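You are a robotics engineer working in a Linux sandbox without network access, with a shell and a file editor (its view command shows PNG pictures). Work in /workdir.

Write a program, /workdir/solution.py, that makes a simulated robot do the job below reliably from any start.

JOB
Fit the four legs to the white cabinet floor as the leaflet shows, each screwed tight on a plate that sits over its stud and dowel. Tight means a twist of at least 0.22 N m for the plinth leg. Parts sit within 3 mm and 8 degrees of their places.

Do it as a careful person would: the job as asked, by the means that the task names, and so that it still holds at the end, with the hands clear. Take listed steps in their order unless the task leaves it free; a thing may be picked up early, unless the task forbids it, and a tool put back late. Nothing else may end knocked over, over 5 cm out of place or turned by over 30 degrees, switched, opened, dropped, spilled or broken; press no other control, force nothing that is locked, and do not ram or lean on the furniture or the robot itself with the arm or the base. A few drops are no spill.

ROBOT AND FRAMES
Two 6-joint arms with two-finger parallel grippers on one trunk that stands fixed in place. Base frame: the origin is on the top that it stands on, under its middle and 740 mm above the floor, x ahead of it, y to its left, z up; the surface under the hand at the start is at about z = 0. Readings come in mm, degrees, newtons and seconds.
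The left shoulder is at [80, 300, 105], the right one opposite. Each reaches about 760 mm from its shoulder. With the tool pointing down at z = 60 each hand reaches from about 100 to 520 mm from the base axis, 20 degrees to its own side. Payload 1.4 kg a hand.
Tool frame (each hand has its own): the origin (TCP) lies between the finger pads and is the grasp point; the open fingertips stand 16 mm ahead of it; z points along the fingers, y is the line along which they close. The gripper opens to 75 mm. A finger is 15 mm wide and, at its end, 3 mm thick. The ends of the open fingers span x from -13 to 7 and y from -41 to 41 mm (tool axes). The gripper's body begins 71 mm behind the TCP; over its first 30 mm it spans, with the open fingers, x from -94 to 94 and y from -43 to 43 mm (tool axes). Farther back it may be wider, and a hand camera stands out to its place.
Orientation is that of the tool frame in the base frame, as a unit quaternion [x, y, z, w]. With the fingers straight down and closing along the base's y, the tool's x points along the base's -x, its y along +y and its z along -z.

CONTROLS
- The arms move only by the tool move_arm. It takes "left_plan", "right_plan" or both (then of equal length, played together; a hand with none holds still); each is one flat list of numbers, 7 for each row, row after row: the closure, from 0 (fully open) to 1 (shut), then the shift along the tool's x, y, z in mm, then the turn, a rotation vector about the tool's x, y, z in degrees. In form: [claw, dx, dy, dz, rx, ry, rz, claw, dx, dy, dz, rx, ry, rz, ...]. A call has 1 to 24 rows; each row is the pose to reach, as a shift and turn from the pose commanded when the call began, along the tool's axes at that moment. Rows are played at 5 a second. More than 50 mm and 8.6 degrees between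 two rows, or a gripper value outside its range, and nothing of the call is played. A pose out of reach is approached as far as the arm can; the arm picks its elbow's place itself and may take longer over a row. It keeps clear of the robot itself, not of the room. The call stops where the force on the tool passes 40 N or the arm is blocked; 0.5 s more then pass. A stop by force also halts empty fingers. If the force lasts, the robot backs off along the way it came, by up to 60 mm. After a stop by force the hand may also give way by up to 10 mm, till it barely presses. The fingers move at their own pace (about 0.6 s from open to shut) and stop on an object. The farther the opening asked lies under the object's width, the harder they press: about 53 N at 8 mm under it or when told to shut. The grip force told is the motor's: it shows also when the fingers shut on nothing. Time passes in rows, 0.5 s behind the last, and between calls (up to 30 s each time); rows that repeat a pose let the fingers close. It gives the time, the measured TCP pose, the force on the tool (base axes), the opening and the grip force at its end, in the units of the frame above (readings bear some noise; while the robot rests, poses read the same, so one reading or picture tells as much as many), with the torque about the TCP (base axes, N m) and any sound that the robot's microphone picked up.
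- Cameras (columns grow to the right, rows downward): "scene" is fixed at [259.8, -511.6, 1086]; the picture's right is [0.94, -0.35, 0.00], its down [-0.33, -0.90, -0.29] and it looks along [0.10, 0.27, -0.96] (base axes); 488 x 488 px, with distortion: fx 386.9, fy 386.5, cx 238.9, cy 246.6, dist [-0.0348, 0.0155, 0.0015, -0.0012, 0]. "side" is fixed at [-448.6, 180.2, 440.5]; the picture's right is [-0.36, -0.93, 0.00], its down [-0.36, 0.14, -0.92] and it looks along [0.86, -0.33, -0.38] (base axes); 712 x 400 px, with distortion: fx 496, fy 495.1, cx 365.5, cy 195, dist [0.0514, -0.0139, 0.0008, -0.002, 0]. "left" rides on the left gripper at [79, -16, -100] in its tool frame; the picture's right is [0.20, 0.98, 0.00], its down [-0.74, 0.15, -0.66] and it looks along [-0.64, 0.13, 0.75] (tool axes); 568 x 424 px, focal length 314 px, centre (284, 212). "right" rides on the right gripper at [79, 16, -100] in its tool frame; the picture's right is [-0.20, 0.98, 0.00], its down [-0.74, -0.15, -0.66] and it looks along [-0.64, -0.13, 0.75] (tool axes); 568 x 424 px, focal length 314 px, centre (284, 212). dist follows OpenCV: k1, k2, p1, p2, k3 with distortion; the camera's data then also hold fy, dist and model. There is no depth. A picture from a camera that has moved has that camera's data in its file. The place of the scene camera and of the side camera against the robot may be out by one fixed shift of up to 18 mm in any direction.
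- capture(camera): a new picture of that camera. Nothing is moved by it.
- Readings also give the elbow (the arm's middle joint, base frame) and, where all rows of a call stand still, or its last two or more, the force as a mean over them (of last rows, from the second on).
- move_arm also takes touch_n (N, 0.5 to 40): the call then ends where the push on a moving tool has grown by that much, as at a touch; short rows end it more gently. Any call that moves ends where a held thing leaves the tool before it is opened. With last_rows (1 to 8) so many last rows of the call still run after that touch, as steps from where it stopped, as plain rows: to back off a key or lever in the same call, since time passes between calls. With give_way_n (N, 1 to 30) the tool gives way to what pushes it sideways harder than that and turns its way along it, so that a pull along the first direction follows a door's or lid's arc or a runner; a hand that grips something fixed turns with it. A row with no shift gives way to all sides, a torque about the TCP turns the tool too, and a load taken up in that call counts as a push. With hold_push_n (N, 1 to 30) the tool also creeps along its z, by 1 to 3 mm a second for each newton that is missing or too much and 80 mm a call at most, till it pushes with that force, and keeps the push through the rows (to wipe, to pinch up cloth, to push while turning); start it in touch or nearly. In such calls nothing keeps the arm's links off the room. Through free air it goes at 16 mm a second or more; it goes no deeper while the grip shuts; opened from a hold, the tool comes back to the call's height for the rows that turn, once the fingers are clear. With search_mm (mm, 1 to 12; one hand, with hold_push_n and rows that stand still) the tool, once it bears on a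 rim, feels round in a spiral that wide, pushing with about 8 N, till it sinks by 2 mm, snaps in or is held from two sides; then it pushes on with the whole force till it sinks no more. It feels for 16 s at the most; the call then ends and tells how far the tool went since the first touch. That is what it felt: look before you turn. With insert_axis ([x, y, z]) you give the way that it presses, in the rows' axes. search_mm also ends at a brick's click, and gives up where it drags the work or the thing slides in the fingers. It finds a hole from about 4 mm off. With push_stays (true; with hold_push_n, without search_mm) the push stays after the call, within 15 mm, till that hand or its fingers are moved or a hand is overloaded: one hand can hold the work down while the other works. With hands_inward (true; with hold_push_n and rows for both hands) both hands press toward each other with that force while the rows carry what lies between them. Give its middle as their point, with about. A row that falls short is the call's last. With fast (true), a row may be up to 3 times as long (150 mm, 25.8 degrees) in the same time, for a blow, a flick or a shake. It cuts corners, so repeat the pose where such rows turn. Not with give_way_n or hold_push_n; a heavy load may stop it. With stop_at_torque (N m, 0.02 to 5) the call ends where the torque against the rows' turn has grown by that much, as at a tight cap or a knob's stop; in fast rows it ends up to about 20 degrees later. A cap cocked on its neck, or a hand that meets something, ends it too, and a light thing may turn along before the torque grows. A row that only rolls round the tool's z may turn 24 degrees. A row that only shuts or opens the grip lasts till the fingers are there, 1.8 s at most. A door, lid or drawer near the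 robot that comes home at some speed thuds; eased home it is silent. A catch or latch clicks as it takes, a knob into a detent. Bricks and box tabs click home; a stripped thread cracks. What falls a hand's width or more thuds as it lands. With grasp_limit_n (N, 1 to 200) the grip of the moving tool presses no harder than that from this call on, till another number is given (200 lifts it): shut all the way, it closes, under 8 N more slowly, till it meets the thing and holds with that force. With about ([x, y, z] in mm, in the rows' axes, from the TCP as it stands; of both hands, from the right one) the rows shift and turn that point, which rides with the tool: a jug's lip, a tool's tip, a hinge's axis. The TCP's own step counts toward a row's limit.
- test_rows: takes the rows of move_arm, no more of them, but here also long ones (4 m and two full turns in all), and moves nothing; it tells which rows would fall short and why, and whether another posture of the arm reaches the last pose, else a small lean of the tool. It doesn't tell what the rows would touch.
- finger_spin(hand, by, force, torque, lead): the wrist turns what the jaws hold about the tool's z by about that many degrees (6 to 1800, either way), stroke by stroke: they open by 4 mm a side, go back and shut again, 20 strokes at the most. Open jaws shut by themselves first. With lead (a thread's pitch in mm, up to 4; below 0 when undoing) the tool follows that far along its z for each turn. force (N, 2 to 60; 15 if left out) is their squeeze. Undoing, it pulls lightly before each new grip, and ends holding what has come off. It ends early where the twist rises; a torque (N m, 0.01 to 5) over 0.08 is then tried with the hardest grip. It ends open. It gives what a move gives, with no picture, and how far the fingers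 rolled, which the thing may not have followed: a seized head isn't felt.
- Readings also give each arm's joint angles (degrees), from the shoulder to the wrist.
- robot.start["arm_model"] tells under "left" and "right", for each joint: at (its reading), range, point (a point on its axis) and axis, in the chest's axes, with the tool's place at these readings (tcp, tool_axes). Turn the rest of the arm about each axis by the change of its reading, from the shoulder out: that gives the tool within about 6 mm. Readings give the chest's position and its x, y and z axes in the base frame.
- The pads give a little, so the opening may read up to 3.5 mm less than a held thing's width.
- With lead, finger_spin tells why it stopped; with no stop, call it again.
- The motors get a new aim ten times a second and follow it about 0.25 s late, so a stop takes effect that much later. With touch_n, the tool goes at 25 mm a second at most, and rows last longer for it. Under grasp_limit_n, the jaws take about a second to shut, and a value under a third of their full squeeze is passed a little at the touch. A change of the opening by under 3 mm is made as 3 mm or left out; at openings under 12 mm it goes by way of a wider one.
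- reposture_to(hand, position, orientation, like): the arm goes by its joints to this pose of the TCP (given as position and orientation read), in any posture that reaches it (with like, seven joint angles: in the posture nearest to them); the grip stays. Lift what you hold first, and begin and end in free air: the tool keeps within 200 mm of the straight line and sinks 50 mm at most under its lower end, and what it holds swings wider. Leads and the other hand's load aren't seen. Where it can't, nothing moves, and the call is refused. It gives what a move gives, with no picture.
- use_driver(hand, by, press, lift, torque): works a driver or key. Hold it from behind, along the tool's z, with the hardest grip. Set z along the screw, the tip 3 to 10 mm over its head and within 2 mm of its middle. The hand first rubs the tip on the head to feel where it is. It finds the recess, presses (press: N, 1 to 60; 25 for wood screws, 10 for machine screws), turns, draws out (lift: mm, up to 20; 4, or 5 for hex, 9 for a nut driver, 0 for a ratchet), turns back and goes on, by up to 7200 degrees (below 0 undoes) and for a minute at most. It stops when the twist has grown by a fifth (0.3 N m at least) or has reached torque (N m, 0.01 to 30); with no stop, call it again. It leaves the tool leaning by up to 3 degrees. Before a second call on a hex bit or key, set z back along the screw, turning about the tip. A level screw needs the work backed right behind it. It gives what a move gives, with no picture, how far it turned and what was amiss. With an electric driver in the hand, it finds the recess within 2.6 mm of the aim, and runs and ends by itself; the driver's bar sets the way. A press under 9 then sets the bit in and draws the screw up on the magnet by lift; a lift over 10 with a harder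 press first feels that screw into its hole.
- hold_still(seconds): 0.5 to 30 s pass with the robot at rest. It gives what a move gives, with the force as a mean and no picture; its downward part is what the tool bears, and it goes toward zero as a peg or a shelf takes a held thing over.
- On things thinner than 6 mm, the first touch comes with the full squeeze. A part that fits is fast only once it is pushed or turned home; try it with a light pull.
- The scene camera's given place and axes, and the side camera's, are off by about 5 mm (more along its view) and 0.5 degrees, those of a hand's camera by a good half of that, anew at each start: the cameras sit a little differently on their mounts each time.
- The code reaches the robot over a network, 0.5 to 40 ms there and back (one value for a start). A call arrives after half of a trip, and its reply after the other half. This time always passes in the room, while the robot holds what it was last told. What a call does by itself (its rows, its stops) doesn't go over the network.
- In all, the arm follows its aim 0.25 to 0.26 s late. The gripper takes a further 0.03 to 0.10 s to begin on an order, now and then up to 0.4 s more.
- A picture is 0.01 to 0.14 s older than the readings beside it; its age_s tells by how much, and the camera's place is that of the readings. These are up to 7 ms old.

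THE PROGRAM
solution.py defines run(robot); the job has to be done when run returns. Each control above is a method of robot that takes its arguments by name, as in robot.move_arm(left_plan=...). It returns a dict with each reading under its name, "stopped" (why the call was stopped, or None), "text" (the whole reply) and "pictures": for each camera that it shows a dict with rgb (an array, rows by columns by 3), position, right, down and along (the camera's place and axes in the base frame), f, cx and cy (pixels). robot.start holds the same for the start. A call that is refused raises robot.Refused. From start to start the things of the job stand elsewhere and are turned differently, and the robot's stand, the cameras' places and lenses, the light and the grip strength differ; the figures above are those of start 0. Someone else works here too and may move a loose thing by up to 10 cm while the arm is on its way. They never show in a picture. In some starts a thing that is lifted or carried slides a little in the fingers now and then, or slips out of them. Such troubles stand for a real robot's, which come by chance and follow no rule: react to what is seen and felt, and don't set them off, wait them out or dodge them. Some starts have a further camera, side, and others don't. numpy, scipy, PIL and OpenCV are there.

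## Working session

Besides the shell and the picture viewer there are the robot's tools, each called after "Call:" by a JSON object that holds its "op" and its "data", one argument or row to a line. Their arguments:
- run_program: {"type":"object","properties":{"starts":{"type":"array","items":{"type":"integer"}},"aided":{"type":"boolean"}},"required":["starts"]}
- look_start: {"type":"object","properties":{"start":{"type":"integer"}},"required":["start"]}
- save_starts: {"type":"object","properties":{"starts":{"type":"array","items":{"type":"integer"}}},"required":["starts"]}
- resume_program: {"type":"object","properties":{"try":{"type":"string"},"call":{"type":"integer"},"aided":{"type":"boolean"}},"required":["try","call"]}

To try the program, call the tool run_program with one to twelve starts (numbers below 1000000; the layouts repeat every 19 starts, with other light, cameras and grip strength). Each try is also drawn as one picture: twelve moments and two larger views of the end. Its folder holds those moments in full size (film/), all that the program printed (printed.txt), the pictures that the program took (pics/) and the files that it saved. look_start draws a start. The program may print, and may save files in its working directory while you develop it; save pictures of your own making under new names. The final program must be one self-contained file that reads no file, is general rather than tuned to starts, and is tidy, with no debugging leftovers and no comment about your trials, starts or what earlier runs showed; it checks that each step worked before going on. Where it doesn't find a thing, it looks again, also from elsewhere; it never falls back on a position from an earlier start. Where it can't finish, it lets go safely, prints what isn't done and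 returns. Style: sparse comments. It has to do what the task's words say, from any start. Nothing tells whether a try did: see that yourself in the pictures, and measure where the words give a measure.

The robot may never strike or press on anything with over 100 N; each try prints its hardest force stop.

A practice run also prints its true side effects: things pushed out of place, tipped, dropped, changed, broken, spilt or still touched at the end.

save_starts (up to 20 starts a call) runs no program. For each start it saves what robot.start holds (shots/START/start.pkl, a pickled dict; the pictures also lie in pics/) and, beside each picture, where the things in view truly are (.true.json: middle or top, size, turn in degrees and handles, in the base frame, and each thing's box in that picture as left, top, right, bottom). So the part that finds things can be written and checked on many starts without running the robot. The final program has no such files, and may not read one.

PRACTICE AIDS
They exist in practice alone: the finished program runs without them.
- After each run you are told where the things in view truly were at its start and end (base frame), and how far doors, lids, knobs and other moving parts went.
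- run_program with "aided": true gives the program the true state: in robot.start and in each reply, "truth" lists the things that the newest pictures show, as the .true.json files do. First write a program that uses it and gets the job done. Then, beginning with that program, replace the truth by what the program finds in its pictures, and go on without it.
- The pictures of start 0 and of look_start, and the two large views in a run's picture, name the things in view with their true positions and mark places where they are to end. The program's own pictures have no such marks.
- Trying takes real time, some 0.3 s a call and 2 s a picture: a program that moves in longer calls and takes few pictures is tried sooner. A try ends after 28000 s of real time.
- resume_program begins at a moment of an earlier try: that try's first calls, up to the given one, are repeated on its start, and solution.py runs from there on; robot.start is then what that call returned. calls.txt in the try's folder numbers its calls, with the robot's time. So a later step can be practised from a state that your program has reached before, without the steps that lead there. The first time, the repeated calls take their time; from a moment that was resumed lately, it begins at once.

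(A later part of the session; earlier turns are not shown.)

```bash
cd /workdir && cat src/e_look.py src/f_plan.py
```

```text
# ---------------------------------------------------------------- finding things

FOLDED = np.array([0, 0, 80, 82, 0, 0]) * DEG
PARKING = (100, 138, 62, 20, -20)


class Surveyor:
    """Finds the things, moves the arms about, and calibrates them on the board."""

    def __init__(self, robot):
        self.robot, self.rng = robot, np.random.default_rng(0)
        self.arms = [Arm(robot, side) for side in SHOULDER]
        self.room = Room(self.arms, self.rng)
        self.scene_pose = None

    def go(self, arm, q):
        """The soft arm arrives low, so where there is little room it makes for a place above its goal first."""
        above = q - np.array([0, 4, 0, 0, 0, 0]) * DEG
        room_there, room_above = self.room.clearance(arm, np.array([q, above]), self.room.blocks(arm))
        ends = [above, q] if room_there < min(room_above, 45) else [q]
        for margin in (25, 45, 25, 15) if arm.calibrated else (45, 60, 45, 30):
            corners = self.room.route(arm, ends[0], margin)
            if corners and arm.may_pass(corners + ends[1:]) and all(map(arm.follow, corners[1:] + ends[1:])):
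                return
        arm.bad_poses.append(forward(arm.base, q))
        raise Failed(f"no free way for the {arm.side} arm")

    def go_to(self, arm, M):
        q = arm.solve(M)
        if arm.play_left(q) < -3 * DEG:
            raise Failed(f"the {arm.side} arm does not reach")
        self.go(arm, q)

    def park(self, arm, first=PARKING[0]):
        """Fold the arm up, turned outward by the first of these angles that is free."""
        blocks = self.room.blocks(arm)
        for turn in (first,) + PARKING:
            q = FOLDED + np.r_[turn * DEG * (1 if arm.side == "left" else -1), np.zeros(5)]
            if self.room.clearance(arm, q, blocks) > 50:
                if np.abs(arm.q - q).max() > 8 * DEG:
                    self.go(arm, q)
                return

    def scene_view(self, picture=None):
        view = View(picture or self.robot.capture(camera="scene")["pictures"]["scene"], self.scene_pose)
        view.cover(solids_of(POST) + [P for arm in self.arms for P in arm.solids()], 4)
        return view

    def find_board(self, view):
        """Fix the board's place and the leaflet's, and set the scene camera right against the board."""
        seen = find_board(view)
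        if seen is None:
            return False
        if self.room.board is None:
            self.room.board = frame(spin(2, heading(seen[:3, 0])), np.r_[seen[:2, 3], BOARD_TOP])
        self.scene_pose = view.pose = self.room.board @ inv(seen) @ view.pose
        self.room.leaflet = find_leaflet(view, self.room.board, self.rng)
        return True

    def first_look(self):
        view = self.scene_view(self.robot.start["pictures"]["scene"])
        for turn in (None,) + PARKING[:2]:
            if self.find_board(view):
                break
            for arm in self.arms:
                out = arm.q[0] if turn is None else turn * DEG * (1 if arm.side == "left" else -1)
                arm.follow(FOLDED + np.r_[out, np.zeros(5)])
            view = self.scene_view()
        if self.room.board is None and not self.find_board(view):
            raise Failed("the cabinet floor was not found")
        self.survey(view)
        for arm in self.arms:
            self.park(arm)
        self.find_board(self.scene_view())
        for _ in self.further_looks(rounds=1):
            if all(sum(part.score > SURE for part in self.room.candidates(kind)) == len(SEATS) for kind in KINDS):
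                break

    def overview(self, turn=PARKING[0]):
        """Survey the bench with the arms parked."""
        for arm in self.arms:
            self.park(arm, turn)
        return self.survey(self.scene_view())

    def survey(self, view, close=False):
        """Bring the list of loose parts up to date as far as the view shows them."""
        room = self.room
        fitted = [part for parts in room.fitted.values() for part in parts.values()]
        view.cover([room.leaflet_solid()] + [P for part in fitted for P in part.solids()], 2)
        corners = apply(room.board, grid(*BENCH.T, [0]))[:, :2]
        if close:
            corners = view.pose[:2, 3] + grid((-450, 450), (-450, 450))
        found = [part for part in room.find_parts(view, corners.min(0), corners.max(0), close) if part.score > 0.3]
        for old in list(room.loose):
            new = min(found, key=old.distance, default=None)
            if new and old.distance(new) < 26:
                if old.resembles(new) or (new.score < old.score and not view.shows(old)):
                    old.score = max(old.score, new.score)
                    found.remove(new)
                else:
                    room.loose.remove(old)
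            elif view.shows(old) and not close:
                room.loose.remove(old)
        room.loose += found
        debug("survey", None, view, [(p.shape, p.pose) for p in room.loose], [(p.kind, *p.middle[:2].round().tolist(), round(p.score, 2)) for p in room.loose])
        return view

    def further_looks(self, rounds=2):
        """Look from one place after another, pausing after each look: with the scene camera, then with the
        hands at what that did not show, and in a second round at everything."""
        spots = self.room.spots()
        around, need = spots[:, None] + ring(40, 0, n=6), np.ones(len(spots))
        for turn in PARKING[:4]:
            need[self.overview(turn).visible(around).all(1)] = 0
            yield
        for _ in range(rounds):
            for arm in self.arms:
                mine = (spots[:, 1] * np.sign(arm.base[1]) > -100) & (need > 0)
                q, sees = self.viewpoints(arm, spots[mine], spots) if mine.any() else ([], [])
                while len(q) and (sees @ need).max() >= 1:
                    best = np.argmax(sees @ need)
                    need[sees[best]] *= 0.45
                    self.make_ready(arm)
                    try:
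                        self.go(arm, q[best])
                    except Failed:
                        continue
                    need[self.survey(arm.look(), close=True).visible(around).all(1) & sees[best]] = 0
                    yield
            need[:] = 1
            self.room.mistaken.clear()

    def make_ready(self, arm):
        for other in self.arms:
            if other is not arm:
                self.park(other)
        if not arm.calibrated:
            self.calibrate(arm)

    def sight_board(self, arm, view, doubt=1.0):
        """The board as this view shows it, or None. The arm learns from it."""
        room, M, believed = self.room, self.room.board, arm.pose
        view.cover([P for part in room.loose + list(room.fitted["leg"].values()) for P in part.solids()], 3)
        if doubt > 1:
            M = snap_board(view, M, doubt * spread((5, 5, 3), 0.7), arm.pose, self.rng)
        fit = view.fit(room.board_shape(), M, spread(6, 1.5), (12, 8, 4, 2, 2))
        debug("board", arm.side, view, [(room.board_shape(), fit.pose)], fit.match, fit.seen,
              between(room.board, fit.pose) / spread(1, 1))
        if fit.match < 0.78 or fit.seen < (0.35 if doubt > 1 else 0.025):
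            return None
        arm.sight_board(view, fit, room.board)
        return arm.pose @ inv(believed) @ fit.pose

    def viewpoints(self, arm, aims, P, n=6000):
        """Free joint angles from which the hand's camera looks at one of the aims, and the points it sees from each."""
        room, rng = self.room, self.rng
        aims = rng.choice(aims, n) + rng.normal(0, 30, (n, 3)) * (1, 1, 0)
        R = (spin(2, heading(aims - arm.base) + rng.uniform(-0.7, 0.7, n))
             @ spin(1, math.pi - rng.uniform(-15, 60, n) * DEG) @ spin(0, rng.uniform(-0.5, 0.5, n))
             @ spin(2, rng.uniform(-2, 2, n)))
        sight = R @ arm.mount[:3, :3] @ np.array([0, -0.25, 0.97])
        q = arm.solve(frame(R, aims - sight * rng.uniform(230, 380, (n, 1)) - R @ arm.mount[:3, 3]))
        q = q[(arm.play_left(q) > 5 * DEG) & (sight[:, 2] < -0.55)]
        q = q[room.clearance(arm, q, room.blocks(arm)) > 45]
        cameras = forward(arm.base, q) @ arm.mount
        X = apply(inv(cameras), P)
        x, y = X[..., 0] / np.maximum(X[..., 2], 1), X[..., 1] / np.maximum(X[..., 2], 1)
        between_fingers = (np.abs(x + 0.05 * np.sign(arm.base[1])) < 0.22) & (y < 0.35)
        in_picture = (np.abs(x) < 0.83) & (y > -0.6) & ((y < 0.25 * np.abs(x) - 0.15) | between_fingers)
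        steep = norm(X) < 2 * cameras[:, 2, 3:]
        return q, in_picture & steep & ~room.behind_leaflet(cameras[:, :3, 3], P)

    def calibrate(self, arm, doubts=(5, 3, 2, 1.5, 1.5, 1.2, 1.2)):
        board = self.room.board
        q, sees = self.viewpoints(arm, board[None, :3, 3], apply(board, rectangle_rim(110, 165, 20)[0]))
        share = sees.mean(1)
        if len(q) < len(doubts):
            raise Failed(f"the {arm.side} hand cannot look at the board")
        good, used = share >= min(0.5, np.quantile(share, 0.7)), []
        q, share = q[good], share[good]
        arm.gap, arm.board_sightings = FULL_OPENING, []
        for _ in range(2 * len(doubts)):
            novelty = np.min([norm((q - u) * (1, 1, 1, 1, 1.5, 0.5)) for u in used] + [np.ones(len(q))], 0)
            best = np.argmax(novelty + share - 0.15 * np.abs(q - arm.q).max(1))
            used.append(q[best])
            self.go(arm, q[best])
            view = arm.look()
            arm.sight_fingers(view)
            self.sight_board(arm, arm.view_of(view.picture), doubts[len(arm.board_sightings)])
            if len(arm.board_sightings) == len(doubts):
                arm.calibrated = True
                debug("calibrated", arm.side, None, (), arm.errors / np.r_[1, 1, 1, [DEG] * 9, spread(1, 1)], np.abs(arm.misfits(arm.errors)).max())
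                return
        raise Failed(f"the {arm.side} hand's camera does not find the board")


# ---------------------------------------------------------------- choosing grips

@dataclass(eq=False)
class Grip:
    """The tool leans by tilt, and the pads meet the part's axis at this height, so deep ahead of the TCP."""
    tilt: float
    height: float
    depth: float
    width: float
    gap: float
    cost: float

    def __post_init__(self):
        R = spin(1, math.pi - self.tilt)
        self.pose = frame(R, self.height * UP - R @ (-1, 0, self.depth))


def clears_foot(grip):
    foot = part_blocks(Part("leg", np.eye(4)))[1:]
    hand = carried(grip.pose, hand_balls("left", grip.width + 1))
    return gaps_to(hand if grip.width < FOOT_WIDTH else hand[28:], foot).min() > 3


USUAL_GRIPS = {
    "plate": [Grip(t, 7 + 6 * (math.cos(t) + abs(math.sin(t))), 9, BOSS_WIDTH, 62, 0.6 * abs(t))
              for t in np.array([0, 10, 20, 30, 38, 43, 46, 49, -10, -20, -30]) * DEG],
    "leg": [Grip(t, FOOT_AT, 4, FOOT_WIDTH, 70, 0.3 * (t < 0))
            for t in np.array([0, 8, 16, 24, 32, 40, 47, 54, 61, 68, 82, 97, 110, 120,
                               -8, -16, -45, -52, -60, -68, -82, -97, -110]) * DEG]}
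# For a leg that lies far off or close to something: with the fingertips, or by the tube.
SPARE_GRIPS = list(filter(clears_foot, (
    Grip(t, height, depth, width, width + room, cost) for t in np.arange(-130, 147, 2) * DEG if abs(t) > 25 * DEG
    for height, depth, width, room, cost in (
        (FOOT_AT, 10, FOOT_WIDTH, 16, 1.0), (38, 6, TUBE_WIDTH, 18, 0.6), (50, 10.5, TUBE_WIDTH, 13, 1.4),
        (32, 10.5, TUBE_WIDTH, 13, 1.5), (14, 10.5, TUBE_WIDTH, 13, 1.8)))))
TURNS, FINE_TURNS = np.arange(24) * 15 * DEG, np.arange(120) * 3 * DEG
LIFT, BACK_OFF = 38.0, 45.0
STEP_COST = 3.0


def backed_off(M, distance):
    """The tool drawn back and up, along the plane of its fingers."""
    y, z = M[..., :3, 1], M[..., :3, 2]
    away = UP - y * y[..., 2:] - 0.7 * z
    return frame(M[..., :3, :3], M[..., :3, 3] + distance * away / norm(away)[..., None])


def lifted(arm, M):
    """The tool raised, and drawn in a little where the arm is stretched."""
    out = (M[..., :3, 3] - arm.base) * (1, 1, 0)
    inward = np.clip((norm(out) - 590) / 3, 0, 25) / norm(out)
    return frame(M[..., :3, :3], M[..., :3, 3] + LIFT * UP - out * inward[..., None])


def shortfall(value, least, ample):
    share = np.clip((ample - value) / (ample - least), 0, None)
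    return np.where(share > 1, np.inf, share ** 2 + 4 * np.minimum(share, 1) ** 8)


def longest_run(ok):
    """First index and length of the longest stretch of true values round a circle."""
    best, length = (0, 0), 0
    for i in range(2 * len(ok)):
        length = min(length + 1, len(ok)) if ok[i % len(ok)] else 0
        best = max(best, ((i - length + 1) % len(ok), length), key=lambda run: run[1])
    return best


@dataclass
class Move:
    """One arm takes a part and puts it on a seat or, for another grip, on the board."""
    cost: float
    arm: Arm
    part: Part
    grip: Grip
    take: np.ndarray        # the tool's pose in the part's frame
    target: np.ndarray
    seat: object = None


class Planner:
    def __init__(self, room):
        self.room = room
        self.leeway = 0.0       # by how much the usual distances may be undercut

    def strain(self, arm, part, tools, gap, slack=0.0, in_and_out=True):
        """How awkward each tool pose is, with the way in and out; infinite if it can't be had."""
        blocks = self.room.blocks(arm, [part], other_arm=False)
        ways = [tools, backed_off(tools, BACK_OFF), lifted(arm, tools)] if in_and_out else [tools]
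        q = arm.solve(np.array(ways))
        cost = shortfall(arm.play_left(q).min(0) / DEG + slack, 1, 14)
        cost += shortfall(wrist_radius(q).min(0) + slack, 50, 90)
        ok, slack = np.isfinite(cost), slack + self.leeway
        balls = arm.balls(q[0][ok], np.broadcast_to(gap, ok.shape)[ok], load=False)[:, TIP_BALLS:]
        height = np.min(balls[..., 2] - balls[..., 3], 1) + slack
        cost[ok] += shortfall(height, 3, 20) + shortfall(height, -40, CLUTTER + 20)
        for way in q[:2]:
            ok = np.isfinite(cost)
            balls = arm.balls(way[ok], np.broadcast_to(gap, ok.shape)[ok], load=False)
            gaps = np.minimum(gaps_to(balls, blocks, 25), balls[..., 2] - balls[..., 3]) + slack
            own = gaps_to(balls[:, :-10], [pedestal(arm)]) + slack
            cost[ok] += (shortfall(gaps[:, :TIP_BALLS].min(1), 0, 8) + shortfall(own[:, :-3].min(1), 15, 60)
                         + shortfall(np.minimum(gaps[:, TIP_BALLS:].min(1), own.min(1)), 3, 22))
        for bad in arm.bad_poses:
            unlike = norm(tools[..., :3, 3] - bad[:3, 3]) / 70 + norm(tools[..., :3, 1:3] - bad[:3, 1:3]).sum(-1) / 0.8
            cost += 2.5 * np.exp(-unlike ** 2)
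        return cost

    def grip_costs(self, arm, part, poses, grips, turns=TURNS):
        """Costs by the part's pose, the grip and the grip's turn about the part's axis."""
        tools = np.asarray(poses)[:, None, None] @ about_z(turns) @ np.array([g.pose for g in grips])[:, None]
        cost = self.strain(arm, part, tools, [[g.gap] for g in grips]) + [[g.cost] for g in grips]
        return cost + (0.25 * (1 + np.cos(turns)) if part.kind == "plate" else 3 * tools[..., 2, 1] ** 2)

    def take_costs(self, arm, part, grips):
        turns = TURNS if part.kind == "plate" else FINE_TURNS
        return self.grip_costs(arm, part, [part.pose], grips, turns)[0] + (0 if arm.calibrated else 1.5)

    def stroke(self, arm, leg, pose, take):
        """From which turn of the leg, and how far clockwise, the hand can screw it in its final pose."""
        tools = pose @ about_z(FINE_TURNS) @ take
        first, length = longest_run(self.strain(arm, leg, tools, 70, in_and_out=False) < 1.5)
        turns = FINE_TURNS[first] + np.arange(length) * FINE_TURNS[1]
        turns = turns[max(0, length - 61) // 2:][:61]
        return (turns[-1], turns[-1] - turns[0]) if length else (0.0, 0.0)

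    def goals(self, kind):
        room = self.room
        seats = [i for i in range(len(SEATS)) if i not in room.fitted[kind]]
        return seats, [raised(room.board @ SEATS[i], PLATE_HEIGHT if kind == "leg" else 0) for i in seats]

    def goal_costs(self, arm, part, poses):
        grips = USUAL_GRIPS[part.kind]
        cost = self.grip_costs(arm, part, poses, grips)
        if part.kind == "leg":
            for k, g in np.ndindex(cost.shape[:2]):
                tilt = abs(grips[g].tilt)
                start, span = self.stroke(arm, part, poses[k], grips[g].pose) if tilt < 35 * DEG else (0, 0)
                behind = (start - TURNS + 1e-6) % (2 * math.pi)
                cost[k, g] += np.where((behind < span - 40 * DEG) & (span > 55 * DEG), 0.5 * behind, np.inf)
                cost[k, g] += 2 / max(span, 0.1) + 3 * tilt + 20 * max(tilt - 25 * DEG, 0)
        return cost + (0 if arm.calibrated else 1.5)

    def stages(self, part):
        """Free places on the board where the part can be put down."""
        B, place = self.room.board, standing if part.kind == "plate" else leg_lying
        poses = [place(p, turn, BOARD_TOP) for p in apply(B, grid((-60, 0, 60), (-32, 32), [0])) for turn in TURNS[::2]]
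        if part.kind == "leg":
            spots = np.r_[grid((-70, 0, 70), (-40, 0, 40), [0]), grid([0], (-120, -80, 80, 120), [0])]
            poses += list(frame(p=apply(B, spots)))
        poses = np.array(poses)
        others = [b for other in self.room.things() if other is not part for b in part_blocks(other)]
        others += [upright_cylinder(B @ S, 5, 0, STUD_HEIGHT) for S in SEATS]
        return poses[gaps_to(carried(poses, part.balls), others).min(-1) > 12]

    def resting_place(self, arm):
        """Where the part can be put down as it is now held, or None."""
        poses = self.stages(arm.part)[:, None] @ about_z(TURNS if arm.part.kind == "leg" else TURNS[:1])
        cost = self.strain(arm, arm.part, poses @ inv(arm.hold), arm.width + 20) + 3 * (poses @ inv(arm.hold))[..., 2, 1] ** 2
        return poses.reshape(-1, 4, 4)[cost.argmin()] if np.isfinite(cost).any() else None

    def best_move(self, arm, part, grips, here, there, poses, seats=None):
        """A leg is round, so the grip's turn may differ between taking it and putting it down."""
        total = there + (here.min(-1, keepdims=True) if part.kind == "leg" else here)
        k, g, put = np.unravel_index(total.argmin(), total.shape)
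        turn = FINE_TURNS[here[g].argmin()] if part.kind == "leg" else TURNS[put]
        return Move(total.min() + STEP_COST, arm, part, grips[g], about_z(turn) @ grips[g].pose,
                    poses[k] @ about_z(TURNS[put] - turn), seats and seats[k])

    def plan(self, part):
        """The first move of the easiest way to get the part onto a free seat, or None."""
        arms, usual = self.room.arms, USUAL_GRIPS[part.kind]
        seats, goals = self.goals(part.kind)
        here = {arm: self.take_costs(arm, part, usual) for arm in arms}
        at_goal = {arm: self.goal_costs(arm, part, goals) for arm in arms}
        moves = [self.best_move(arm, part, usual, here[arm], at_goal[arm], goals, seats) for arm in arms]
        stages = self.stages(part)
        if len(stages) and min(move.cost for move in moves) > 2 * STEP_COST + 1:
            at_stage = {arm: self.grip_costs(arm, part, stages, usual) for arm in arms}
            onward = self.onward_costs(part, at_stage, at_goal)[:, None, None]
            for arm in arms:
                moves.append(self.best_move(arm, part, usual, here[arm], at_stage[arm] + onward, stages))
                if part.kind == "leg" and not part.upright:
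                    spare = self.take_costs(arm, part, SPARE_GRIPS)
                    best = np.argsort(spare.min(-1))[:12]
                    grips = [SPARE_GRIPS[g] for g in best]
                    there = self.grip_costs(arm, part, stages, grips) + onward
                    moves.append(self.best_move(arm, part, grips, spare[best], there, stages))
        move = min(moves, key=lambda move: move.cost)
        return move if np.isfinite(move.cost) else None

    def onward_costs(self, part, at_stage, at_goal):
        """What it takes to get the part from each stage to a seat, by one more stage at most."""
        def by_grip(cost):
            return cost.min(-1) if part.kind == "leg" else cost.reshape(len(cost), -1)

        onward = np.array([np.inf])
        for _ in range(2):
            rest = {arm: np.r_[by_grip(at_goal[arm]), by_grip(cost) + onward[:, None]].min(0) for arm, cost in at_stage.items()}
            onward = STEP_COST + np.min([(by_grip(cost) + rest[arm]).min(1) for arm, cost in at_stage.items()], 0)
        return onward

    def tightening(self, seat, leg):
        """The easiest grip on a leg that is on its thread, or None."""
        moves = []
        for arm in self.room.arms:
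            cost = self.goal_costs(arm, leg, [leg.pose])[0]
            g, turn = np.unravel_index(cost.argmin(), cost.shape)
            grip = USUAL_GRIPS["leg"][g]
            moves.append(Move(cost.min(), arm, leg, grip, grip.pose, leg.pose @ about_z(TURNS[turn]), seat))
        move = min(moves, key=lambda move: move.cost)
        return move if np.isfinite(move.cost) else None

    def next_move(self, kind):
        """Parts near the board go first, while it is still empty; awkward ones wait till their neighbours are gone."""
        def rank(part):
            ease = min(self.take_costs(arm, part, USUAL_GRIPS[kind]).min() for arm in self.room.arms)
            on_board = self.room.floor(part.middle[:2]) > 0
            return (min(ease, 4) + norm(part.middle - self.room.board[:3, 3]) / 150 + 2 * part.failures - 6 * on_board
                    + 10 * (part.score < SURE))

        for self.leeway in (0.0, 3.0, 6.0):
            for seat, leg in self.room.slack_legs().items():
                if move := self.tightening(seat, leg):
                    return move
            for part in sorted(self.room.candidates(kind), key=rank):
                if move := self.plan(part):
                    return move
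        return None
```

```bash
cd /workdir && cat src/g_hands.py src/h_fit.py src/i_job.py src/z_debug.py
```

```text
# ---------------------------------------------------------------- handling the parts

def rested(kind, pose):
    """A measured pose with the freedoms put right that the part's rest or roundness settles."""
    if kind == "plate":
        return frame(spin(2, heading(pose[:3, 0])), pose[:3, 3])
    foot, z = point(pose, (0, 0, FOOT_AT)), pose[:3, 2]
    if z[2] > 0.9:
        return frame(p=foot - FOOT_AT * UP)
    return frame(spin(2, heading(z)) @ spin(1, math.acos(z[2])), foot - FOOT_AT * z)


def rolled_like(M, model):
    """M turned about its own z to be as like the model as it can."""
    R = M[:3, :3].T @ model[:3, :3]
    return M @ about_z(math.atan2(R[1, 0] - R[0, 1], R[0, 0] + R[1, 1]))


class Handler(Surveyor):
    """Takes parts and puts them down."""

    def __init__(self, robot):
        super().__init__(robot)
        self.planner = Planner(self.room)

    def fit_loose(self, view, part, doubt=1.0):
        sigma = spread((6, 6, 2), (1, 1, 8)) if part.upright else spread((6, 6, 4), (5, 5, 8))
        return snap_or_search(view, part, doubt * sigma, 2 * sigma, self.rng)

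    def look_at(self, arm, part):
        """A view with those fitted legs covered that stand nearer than the part."""
        view = arm.look()
        depth = view.local(part.middle)[2]
        view.cover([P for leg in self.room.fitted["leg"].values() for P in leg.solids()
                    if view.local(leg.middle)[2] < depth and leg.distance(part) > 20], 5)
        return view

    def locate(self, arm, part):
        """Measure a loose part and its neighbours from close by; gives the part as this hand sees it."""
        room, view = self.room, self.look_at(arm, part)
        others = [other for other in room.things() if other is not part]
        guesses = [part] + [guess for guess in room.find_parts(view, part.middle[:2] - 30, part.middle[:2] + 30, True)
                            if all(guess.distance(other) > 20 for other in others)]
        fit, best = max(((self.fit_loose(view, guess), guess) for guess in guesses), key=lambda pair: pair[0].merit)
        debug("locate", arm.side, view, [(best.shape, fit.pose)], best.kind, fit.match, fit.seen, point(fit.pose, best.core) - part.middle, fit.pose[2, 2:])
        seen = Part(best.kind, rested(best.kind, fit.pose))
        if fit.match < 0.6 or fit.seen < 0.3 or not view.colourless(seen):
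            room.loose.remove(part)
            room.mistaken.append(part)
            arm.bad_poses.append(backed_off(arm.pose, -BACK_OFF))
            raise Failed(f"the {part.kind} is not where it was seen")
        if seen.kind == "leg" and seen.upright:
            seen.pose = rolled_like(seen.pose, part.pose)
        part.kind, part.pose, part.score = seen.kind, room.settled(seen.kind, seen.pose), 1.0
        for other in room.loose:
            if other is not part and other.distance(part) < 100:
                fit = self.fit_loose(view, other)
                if fit.match > 0.8 and fit.seen > 0.6:
                    other.pose = room.settled(other.kind, rested(other.kind, fit.pose))
        return seen

    def take(self, move):
        """Pick the part up; False if a close look shows that the move must be planned anew."""
        arm, part, grip = move.arm, move.part, move.grip
        kind, planned = part.kind, part.pose @ move.take
        arm.gap = grip.gap
        self.go_to(arm, backed_off(planned, BACK_OFF))
        debug("arrive", arm.side, None, (), between(backed_off(planned, BACK_OFF), arm.pose) / spread(1, 1))
        seen = self.locate(arm, part)
        change = between(planned, part.pose @ move.take)
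        before, now = self.planner.strain(arm, part, np.array([planned, part.pose @ move.take]), grip.gap, 3)
        if part.kind != kind or norm(change[:3]) > 25 or norm(change[3:]) > 15 * DEG or not now < before + 2:
            return False
        tool = seen.pose @ move.take
        if not arm.may_pass([arm.q, arm.solve(backed_off(tool, 20)), arm.solve(raised(tool, -2))]):
            arm.bad_poses.append(tool)
            return False
        arm.line(backed_off(tool, 26))
        arm.settle(backed_off(tool, 20), 2, 1, 3)
        fit = self.fit_loose(view := self.look_at(arm, seen), seen, 0.6)
        debug("near", arm.side, view, [(part.shape, fit.pose)], fit.match, fit.seen, point(fit.pose, part.core) - seen.middle)
        if fit.match < 0.5 and fit.seen > 0.3:
            raise Failed(f"the {kind} has moved")
        if fit.match > 0.75 and fit.seen > 0.45:
            seen.pose = rolled_like(rested(kind, fit.pose), seen.pose) if kind == "leg" else rested(kind, fit.pose)
        self.close_on(arm, seen.pose @ move.take, grip)
        self.room.loose.remove(part)
        arm.part, arm.width, arm.hold = part, grip.width, inv(arm.pose) @ seen.pose
        arm.hold[1, 3] -= point(arm.hold, grip.height * UP)[1]
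        if not arm.line(lifted(arm, arm.pose), 10, touching=True):
            arm.part = None
            raise Failed(f"the {kind} is caught on something")
        self.measure_hold(arm)
        return True

    def close_on(self, arm, tool, grip):
        """Go in and shut the fingers; once more, a little higher, if they meet a wider part such as a flange."""
        for height in (0, 3):
            arm.settle(backed_off(tool, 10), 1.5, 1, 2)
            arm.line(raised(tool, height + 2), 6)
            arm.settle(raised(tool, height), 1.5, 1, 3)
            off = between(tool, arm.pose)
            if norm(off[:3]) < 8:
                arm.set_gap(0)
            width = arm.opening
            debug("grip", arm.side, None, (), arm.opening, off / spread(1, 1), between(tool, arm.pose) / spread(1, 1), arm.read("ft_force"))
            if grip.width - 6 < width < grip.width + 3:
                return
            arm.set_gap(grip.gap)
            if width < grip.width:
                break
        arm.bad_poses.append(tool)
        raise Failed("the fingers did not close on the part")

    def measure_hold(self, arm):
        """See how the part now sits in the fingers. Gives the view, with the part covered."""
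        part = arm.part
        part.pose = arm.load
        view = self.look_at(arm, part)
        fit = snap_or_search(view, part, spread(2.5, 3), spread(7, 14), self.rng)
        hold = inv(arm.pose) @ fit.pose
        hold = rolled_like(hold, arm.hold) if part.kind == "leg" else hold
        debug("hold", arm.side, view, [(part.shape, fit.pose)], fit.match, fit.seen, point(hold, part.core) - point(arm.hold, part.core),
              between(arm.hold, hold)[3:] / DEG, arm.opening)
        if fit.match > 0.6 and fit.seen > 0.25:
            arm.hold, part.pose = hold, arm.pose @ hold
        elif arm.opening < arm.width - 9:
            raise Dropped(f"the {part.kind} slipped out of the {arm.side} hand")
        view.cover(part.solids(), 4)
        return view

    def lower(self, arm, floor, give=11.0):
        """Lower the part till its origin is at this height, or it bears on something and the aim lies `give` deeper."""
        while (z := arm.load[2, 3]) > floor + 0.8 and z - (arm.aim @ arm.hold)[2, 3] < give:
            if not arm.line(raised(arm.aim, -min(6, z - floor + 1.5)), 2.5, touching=True):
                raise Failed(f"the {arm.side} hand was stopped")
        return z

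    def ease(self, arm, height=-2.0):
        """Take the push off."""
        arm.line(raised(arm.aim, arm.pose[2, 3] - arm.aim[2, 3] + height), 8, touching=True)

    def let_go(self, arm, gap):
        arm.part = None
        arm.set_gap(gap)
        arm.line(backed_off(arm.pose, BACK_OFF), 12)

    def put_down(self, arm, target, gap):
        part = arm.part
        self.go_to(arm, raised(target, 28) @ inv(arm.hold))
        self.measure_hold(arm)
        if not np.isfinite(self.planner.strain(arm, part, (target @ inv(arm.hold))[None], gap, 4)[0]):
            raise Failed(f"the {part.kind} has slid too far to be put there")
        arm.settle(raised(target, 6) @ inv(arm.hold), 2, 1, 4)
        height = self.lower(arm, target[2, 3] - 2.5, 5) - target[2, 3]
        debug("put", arm.side, None, (), between(target, arm.load) / spread(1, 1), arm.read("ft_force"))
        if height > 7:
            raise Failed(f"something is under the {part.kind}")
        self.ease(arm)
        part.pose = rested(part.kind, frame(target[:3, :3], np.r_[arm.load[:2, 3], target[2, 3]]))
        self.room.loose.append(part)
        self.let_go(arm, gap)


# ---------------------------------------------------------------- fitting the parts

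THREAD_DEPTH = 4.5      # a leg set on its stud stands this far above its final height
TIGHT = 0.7             # N m as read: the 0.22 that are asked for, the wrist's friction, and a margin


class Fitter(Handler):
    """Puts plates and legs on their seats."""

    def over_seat(self, arm, seat, target, height):
        """Bring the part over its seat. Gives its final pose as the hand's camera has it."""
        self.go_to(arm, raised(target, height + 14) @ inv(arm.hold))
        for _ in range(3):
            hold = arm.hold
            board = self.sight_board(arm, self.measure_hold(arm))
            if norm(between(hold, arm.hold)[3:]) < 3 * DEG and board is not None:
                break
            arm.line(raised(target, height + 18) @ inv(arm.hold))
        if not np.isfinite(self.planner.strain(arm, arm.part, (target @ inv(arm.hold))[None], arm.width + 12, 4, False)[0]):
            raise Failed(f"the {arm.part.kind} has slid too far to be fitted")
        if board is None:
            return target
        return frame(target[:3, :3], target[:3, 3] + (board @ SEATS[seat] - self.room.board @ SEATS[seat])[:3, 3])

    def land(self, arm, tip, aside, start, end):
        """Lower the part beside a pose from one height over it towards another; gives the height that it gets to."""
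        arm.settle(shift(*aside, start) @ tip @ inv(arm.hold), 0.7, 0.6, 4)
        return self.lower(arm, tip[2, 3] + end, 9) - tip[2, 3]

    def find_stud(self, arm, goal, top):
        """Feel for the stud's top, so far above the goal, and set the part down till its hole takes the stud.
        Gives the goal at the height that was felt."""
        error = self.land(arm, raised(goal, top), 7 * arm.pose[:2, 1], 8, -9)
        debug("felt", arm.side, None, (), error, arm.read("ft_force"))
        if abs(error) > 7:
            raise Failed("the stud was not felt where it should be")
        tip = raised(goal, top + error)
        spots = grid(*[np.arange(-4.5, 4.6, 0.25)] * 2)
        likely, drift = (1 + norm(spots) ** 2 / 3) ** -2, np.zeros(2)
        within = norm(spots[:, None] - spots) < 1
        for attempt in range(30):
            self.ease(arm, 6)
            if attempt % 3 == 0:
                self.measure_hold(arm)
            aim = spots[(within @ likely).argmax()] - drift
            height = self.land(arm, tip, aim, 3.5, -5.5)
            landed = (arm.load - tip)[:2, 3]
            debug("stud", arm.side, None, (), attempt, aim + drift, landed, height, arm.read("ft_force"))
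            if height < -3.5:
                self.measure_hold(arm)
                if arm.load[2, 3] - tip[2, 3] < -3:
                    return raised(goal, error)
            likely *= 1 - 0.85 * np.exp(-norm(spots - landed) ** 4)
            drift += 0.4 * (landed - aim - drift)
        raise Failed(f"the {arm.part.kind} did not go over its stud")

    def seat_plate(self, move):
        arm, plate = move.arm, move.part
        goal = self.find_stud(arm, self.over_seat(arm, move.seat, move.target, STUD_HEIGHT), STUD_HEIGHT)
        for turn in np.array([0, 2.5, -2.5, 5, -5, 0, 8, -8]) * DEG:
            self.lower(arm, goal[2, 3] + 14)
            self.ease(arm, 0)
            upright = frame(spin(2, turn) @ goal[:3, :3], arm.load[:3, 3])
            arm.settle(upright @ inv(arm.hold), 3, 0.7, 2)
            self.lower(arm, goal[2, 3] - 3)
            self.measure_hold(arm)
            height = arm.load[2, 3] - goal[2, 3]
            debug("dowel", arm.side, None, (), turn / DEG, between(goal, arm.load) / spread(1, 1), arm.read("ft_force"), point(inv(arm.load), goal[:3, 3]) @ arm.hold[:3, :3].T)
            if height < 3:
                break
            self.ease(arm, max(14 - height, 3))
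        else:
            raise Failed("the plate did not go down over its dowel")
        self.ease(arm)
        plate.pose = goal
        self.let_go(arm, 58)
        if self.seen_at(arm, plate) is None:
            self.room.loose.append(plate)
            raise Failed("the plate does not sit right")
        plate.pose = move.target
        self.room.fitted["plate"][move.seat] = plate

    def seen_at(self, arm, part):
        """Where the hand's camera has a part that should sit on a seat, or None if it does not."""
        view = self.look_at(arm, part)
        fit = snap(view, part, spread(3, (1, 1, 3)), self.rng)
        off = between(part.pose, rolled_like(fit.pose, part.pose) if part.kind == "leg" else fit.pose)
        debug("check", arm.side, view, [(part.shape, fit.pose)], fit.match, fit.seen, off / spread(1, 1))
        highest = 5 if part.kind == "plate" or part.tight else 5 + THREAD_DEPTH
        if fit.match < 0.5 or norm(off[:2]) > 7 or off[2] > highest or norm(off[3:]) > 6 * DEG:
            return None
        return shift(*off[:2], 0) @ part.pose

    def seat_leg(self, move):
        arm, leg = move.arm, move.part
        top = STUD_HEIGHT - PLATE_HEIGHT
        goal = self.over_seat(arm, move.seat, move.target, top + 6)
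        try:
            goal = self.find_stud(arm, goal, top)
            height = self.lower(arm, goal[2, 3], 7) - goal[2, 3]
        except Dropped:
            self.leave_on_stud(move)
            raise
        debug("thread", arm.side, None, (), between(goal, arm.load) / spread(1, 1), point(inv(arm.load), goal[:3, 3]) @ arm.hold[:3, :3].T)
        if height > THREAD_DEPTH + 3:
            raise Failed("the leg did not go down to its thread")
        axis = frame(goal[:3, :3], np.r_[(goal + arm.load)[:2, 3] / 2, goal[2, 3]])
        self.leave_on_stud(move)
        self.screw(move, axis, inv(arm.hold))

    def leave_on_stud(self, move):
        """From here on the leg is only turned, not lifted, as long as it is seen there."""
        move.arm.part, move.part.pose, move.part.failures = None, move.target, 0
        self.room.fitted["leg"][move.seat] = move.part

    def retighten(self, move):
        """Take hold again of a leg that was left on its thread, and go on screwing it."""
        arm, leg = move.arm, move.part
        arm.gap, leg.pose = move.grip.gap, move.target
        self.go_to(arm, backed_off(leg.pose @ move.take, BACK_OFF))
        if (axis := self.seen_at(arm, leg)) is None:
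            arm.bad_poses.append(leg.pose @ move.take)
            if leg.failures > 1:
                del self.room.fitted["leg"][move.seat]
            raise Failed("the leg is not seen on its stud")
        self.close_on(arm, raised(axis, 2) @ move.take, move.grip)
        self.screw(move, axis, move.take)

    def screw(self, move, axis, tool):
        """Turn the leg clockwise stroke by stroke, till it is tight and stays so under a fresh grip."""
        arm, leg = move.arm, move.part
        start, span = self.planner.stroke(arm, leg, axis, move.take)
        if span < 40 * DEG:
            raise Failed("the hand has no room to turn the leg")
        first = (start + 45 * DEG) % (2 * math.pi) - 45 * DEG
        angle, end, total, was_tight = 0.0, first - span, 0.0, False
        debug("stroke", arm.side, None, (), start / DEG, span / DEG, first / DEG)
        while True:
            reached, tight = self.turn_leg(arm, raised(axis, -1), tool, angle, end, was_tight)
            total += angle - reached
            if tight: debug("tight", arm.side, None, (), total / DEG, (angle - reached) / DEG, arm.read("torque"), arm.reply["t"])
            if tight and was_tight and angle - reached < 30 * DEG:
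                break
            if total > 2000 * DEG:
                arm.part, arm.width, arm.hold = self.room.fitted["leg"].pop(move.seat), FOOT_WIDTH, inv(tool)
                raise Failed("the leg turns without getting tight")
            tool, angle, was_tight = move.take, first, tight
            self.ease(arm, 0)
            arm.set_gap(70)
            arm.play(raised(axis, 2) @ about_z(steps_between(reached, first)) @ tool)
            arm.settle(raised(axis, 2) @ about_z(first) @ tool, 2, 1.5, 3)
            arm.set_gap(0)
            if not FOOT_WIDTH - 6 < arm.opening < FOOT_WIDTH + 3:
                raise Failed("the fingers missed the leg's foot")
        self.ease(arm, 0)
        self.let_go(arm, 70)
        if self.seen_at(arm, Part("leg", axis, tight=True)) is None:
            raise Failed("the leg does not sit right")
        leg.tight = True

    def turn_leg(self, arm, axis, tool, angle, end, gently):
        """One stroke. Gives the angle reached, and whether the leg resisted there as a tight one does."""
        while angle > end + 2 * DEG:
            if not gently and arm.play(axis @ about_z(steps_between(angle, end)) @ tool, touching=True, stop_at_torque=0.4):
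                return end, False
            gently = False
            for _ in range(6):
                aimed = heading((inv(axis) @ arm.aim @ inv(tool))[:3, 0])
                angle -= (angle - aimed + 1) % (2 * math.pi) - 1 + 2.5 * DEG
                if angle < end - 12 * DEG:
                    break
                arm.play([axis @ about_z(angle) @ tool], touching=True)
                arm.reply = self.robot.hold_still(seconds=0.5)
                twist = arm.read("torque")[2] + np.cross(arm.pose[:3, 3] - axis[:3, 3], arm.read("ft_force"))[2] / 1000
                debug("twist", arm.side, None, (), twist, heading((inv(axis) @ arm.pose @ inv(tool))[:3, 0]) / DEG)
                if twist > TIGHT:
                    return angle, True
        return angle, False


def steps_between(start, end, step=7 * DEG):
    return np.linspace(start, end, math.ceil(abs(end - start) / step) + 2)[1:]


# ---------------------------------------------------------------- the job

class Job(Fitter):
    def work(self):
        self.first_look()
        for kind in KINDS:
            for _ in range(60):
                if not self.room.missing(kind) and not self.room.slack_legs():
                    break
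                move = self.next_move(kind)
                try:
                    self.carry_out(move)
                except (Failed, self.robot.Refused) as trouble:
                    print(f"Trying again: {trouble}.")
                    move.part.failures += 1
                    self.free_hand(move.arm)
                    self.overview()
            else:
                raise Failed(f"too many tries with the {kind}s")

    def next_move(self, kind):
        looks = self.further_looks()
        while not (move := self.planner.next_move(kind)):
            if next(looks, "none left"):
                raise Failed(f"no further {kind} was found within reach")
        debug("MOVE", move.arm.side, None, (), kind, move.part.middle.round(), f"cost {move.cost:.1f} tilt {move.grip.tilt / DEG:.0f} h {move.grip.height:.0f} seat {move.seat}", move.target[:3, 3].round(), "t", max(a.reply["t"] for a in self.arms))
        save(self, "s%04d" % max(a.reply["t"] for a in self.arms))
        return move

    def carry_out(self, move):
        arm = move.arm
        planned_blind = not arm.calibrated
        self.make_ready(arm)
        if planned_blind:
            return
        if move.part in self.room.slack_legs().values():
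            self.retighten(move)
        elif not self.take(move):
            return
        elif move.seat is None:
            self.put_down(arm, move.target, move.grip.gap)
        elif move.part.kind == "plate":
            self.seat_plate(move)
        else:
            self.seat_leg(move)

    def free_hand(self, arm):
        """Put down whatever the hand holds, and draw it back."""
        for _ in range(3):
            if arm.part and arm.opening > arm.width - 9:
                try:
                    arm.line(lifted(arm, arm.pose), 10)
                    self.measure_hold(arm)
                    if (place := self.planner.resting_place(arm)) is not None:
                        self.put_down(arm, place, arm.width + 20)
                except (Failed, self.robot.Refused) as trouble:
                    print(f"While putting a part down: {trouble}.")
        self.let_go(arm, min(max(arm.opening, 45) + 15, FULL_OPENING))

    def finish(self):
        for arm in self.arms:
            try:
                if arm.part or arm.gap == 0:
                    self.free_hand(arm)
                if self.room.board is not None:
                    self.park(arm)
            except (Failed, self.robot.Refused) as trouble:
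                print(f"The {arm.side} arm is not parked: {trouble}.")
        undone = [f"{self.room.missing(kind)} {kind}(s) not fitted" for kind in KINDS if self.room.missing(kind)]
        undone += [f"the leg on seat {seat + 1} not tight" for seat in self.room.slack_legs()]
        print(f"Not done: {', '.join(undone)}." if undone else "All four legs are tight on their plates.")


def run(robot):
    job = Job(robot)
    try:
        job.work()
    except (Failed, robot.Refused) as trouble:
        print(f"Giving up: {trouble}.")
    job.finish()


import pickle, time
np.set_printoptions(precision=2, suppress=True, linewidth=170)
LOG = []
def debug(name, side=None, view=None, drawn=(), *rest):
    n = ""
    if view is not None:
        n = len(LOG)
        im = view.picture["rgb"][:, :, ::-1].copy()
        im = cv2.resize((255 * (im / 255.0) ** 0.75).astype(np.uint8), None, fx=2, fy=2, interpolation=cv2.INTER_CUBIC)
        for shape, M in drawn:
            P = view.outline(shape, M)[0]
            if len(P):
                for u, s in zip(view.project(P), view.visible(P)):
                    if np.abs(u).max() < 5000:
                        cv2.circle(im, tuple(((u * 2 + 0.5) * 16).astype(int)), 14, (0, 0, 255) if s else (255, 160, 0), -1, cv2.LINE_AA, 4)
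        cv2.putText(im, f"{n} {name}", (8, 34), 0, 1.2, (0, 255, 255), 3)
        cv2.imwrite(f"d{n:03d}.jpg", im, [1, 85])
        LOG.append(dict(name=name, side=side, pic={k: (cv2.imencode(".png", v)[1] if k == "rgb" else v) for k, v in view.picture.items()},
                        pose=view.pose.copy(), covered=cv2.imencode(".png", view.covered)[1], drawn=[M for _, M in drawn]))
    print(n, name, side or "", *[f"{x:.2f}" if isinstance(x, float) else x for x in rest], flush=True, file=open("log.txt", "a"))
def dump(extra=None):
    pickle.dump(LOG, open("log.pkl", "wb"))
    if extra is not None: pickle.dump(extra, open("state.pkl", "wb"))
def st(arm,name,ref):
    P=arm.pose@arm.hold
    print(name,between(ref,P)/spread(1,1),'F',arm.read('ft_force'),'T',arm.read('torque'),'op',arm.opening,arm.reply['stopped'],'t',arm.reply['t'])
def words(arm): print('   >>',[l for l in arm.reply['text'].split('\n') if not l.startswith(('left_','right_','chest','t:'))])
def save(H,name):
    P=lambda p:dict(p.__dict__)
    pickle.dump(dict(arms=[{k:v for k,v in a.__dict__.items() if k not in('robot','part')}|{'reply':{k:v for k,v in a.reply.items() if k!='pictures'}} for a in H.arms],board=H.room.board,leaflet=H.room.leaflet,
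      loose=[P(p) for p in H.room.loose],fitted={k:{i:P(p) for i,p in v.items()} for k,v in H.room.fitted.items()},scene=H.scene_pose,held=[a.part and a.part.kind for a in H.arms],rng=H.rng.bit_generator.state),open(name+'.pkl','wb'))
def restore(H,d,r=None):
    for a,s,k in zip(H.arms,d['arms'],d['held']):
        a.__dict__.update(s);a.part=k and Part(k,a.pose@a.hold)
    H.room.board,H.room.leaflet,H.scene_pose=d['board'],d['leaflet'],d['scene'];H.rng.bit_generator.state=d['rng']
    H.room.loose=[Part(**p) for p in d['loose']];H.room.fitted={k:{i:Part(**p) for i,p in v.items()} for k,v in d['fitted'].items()}
```

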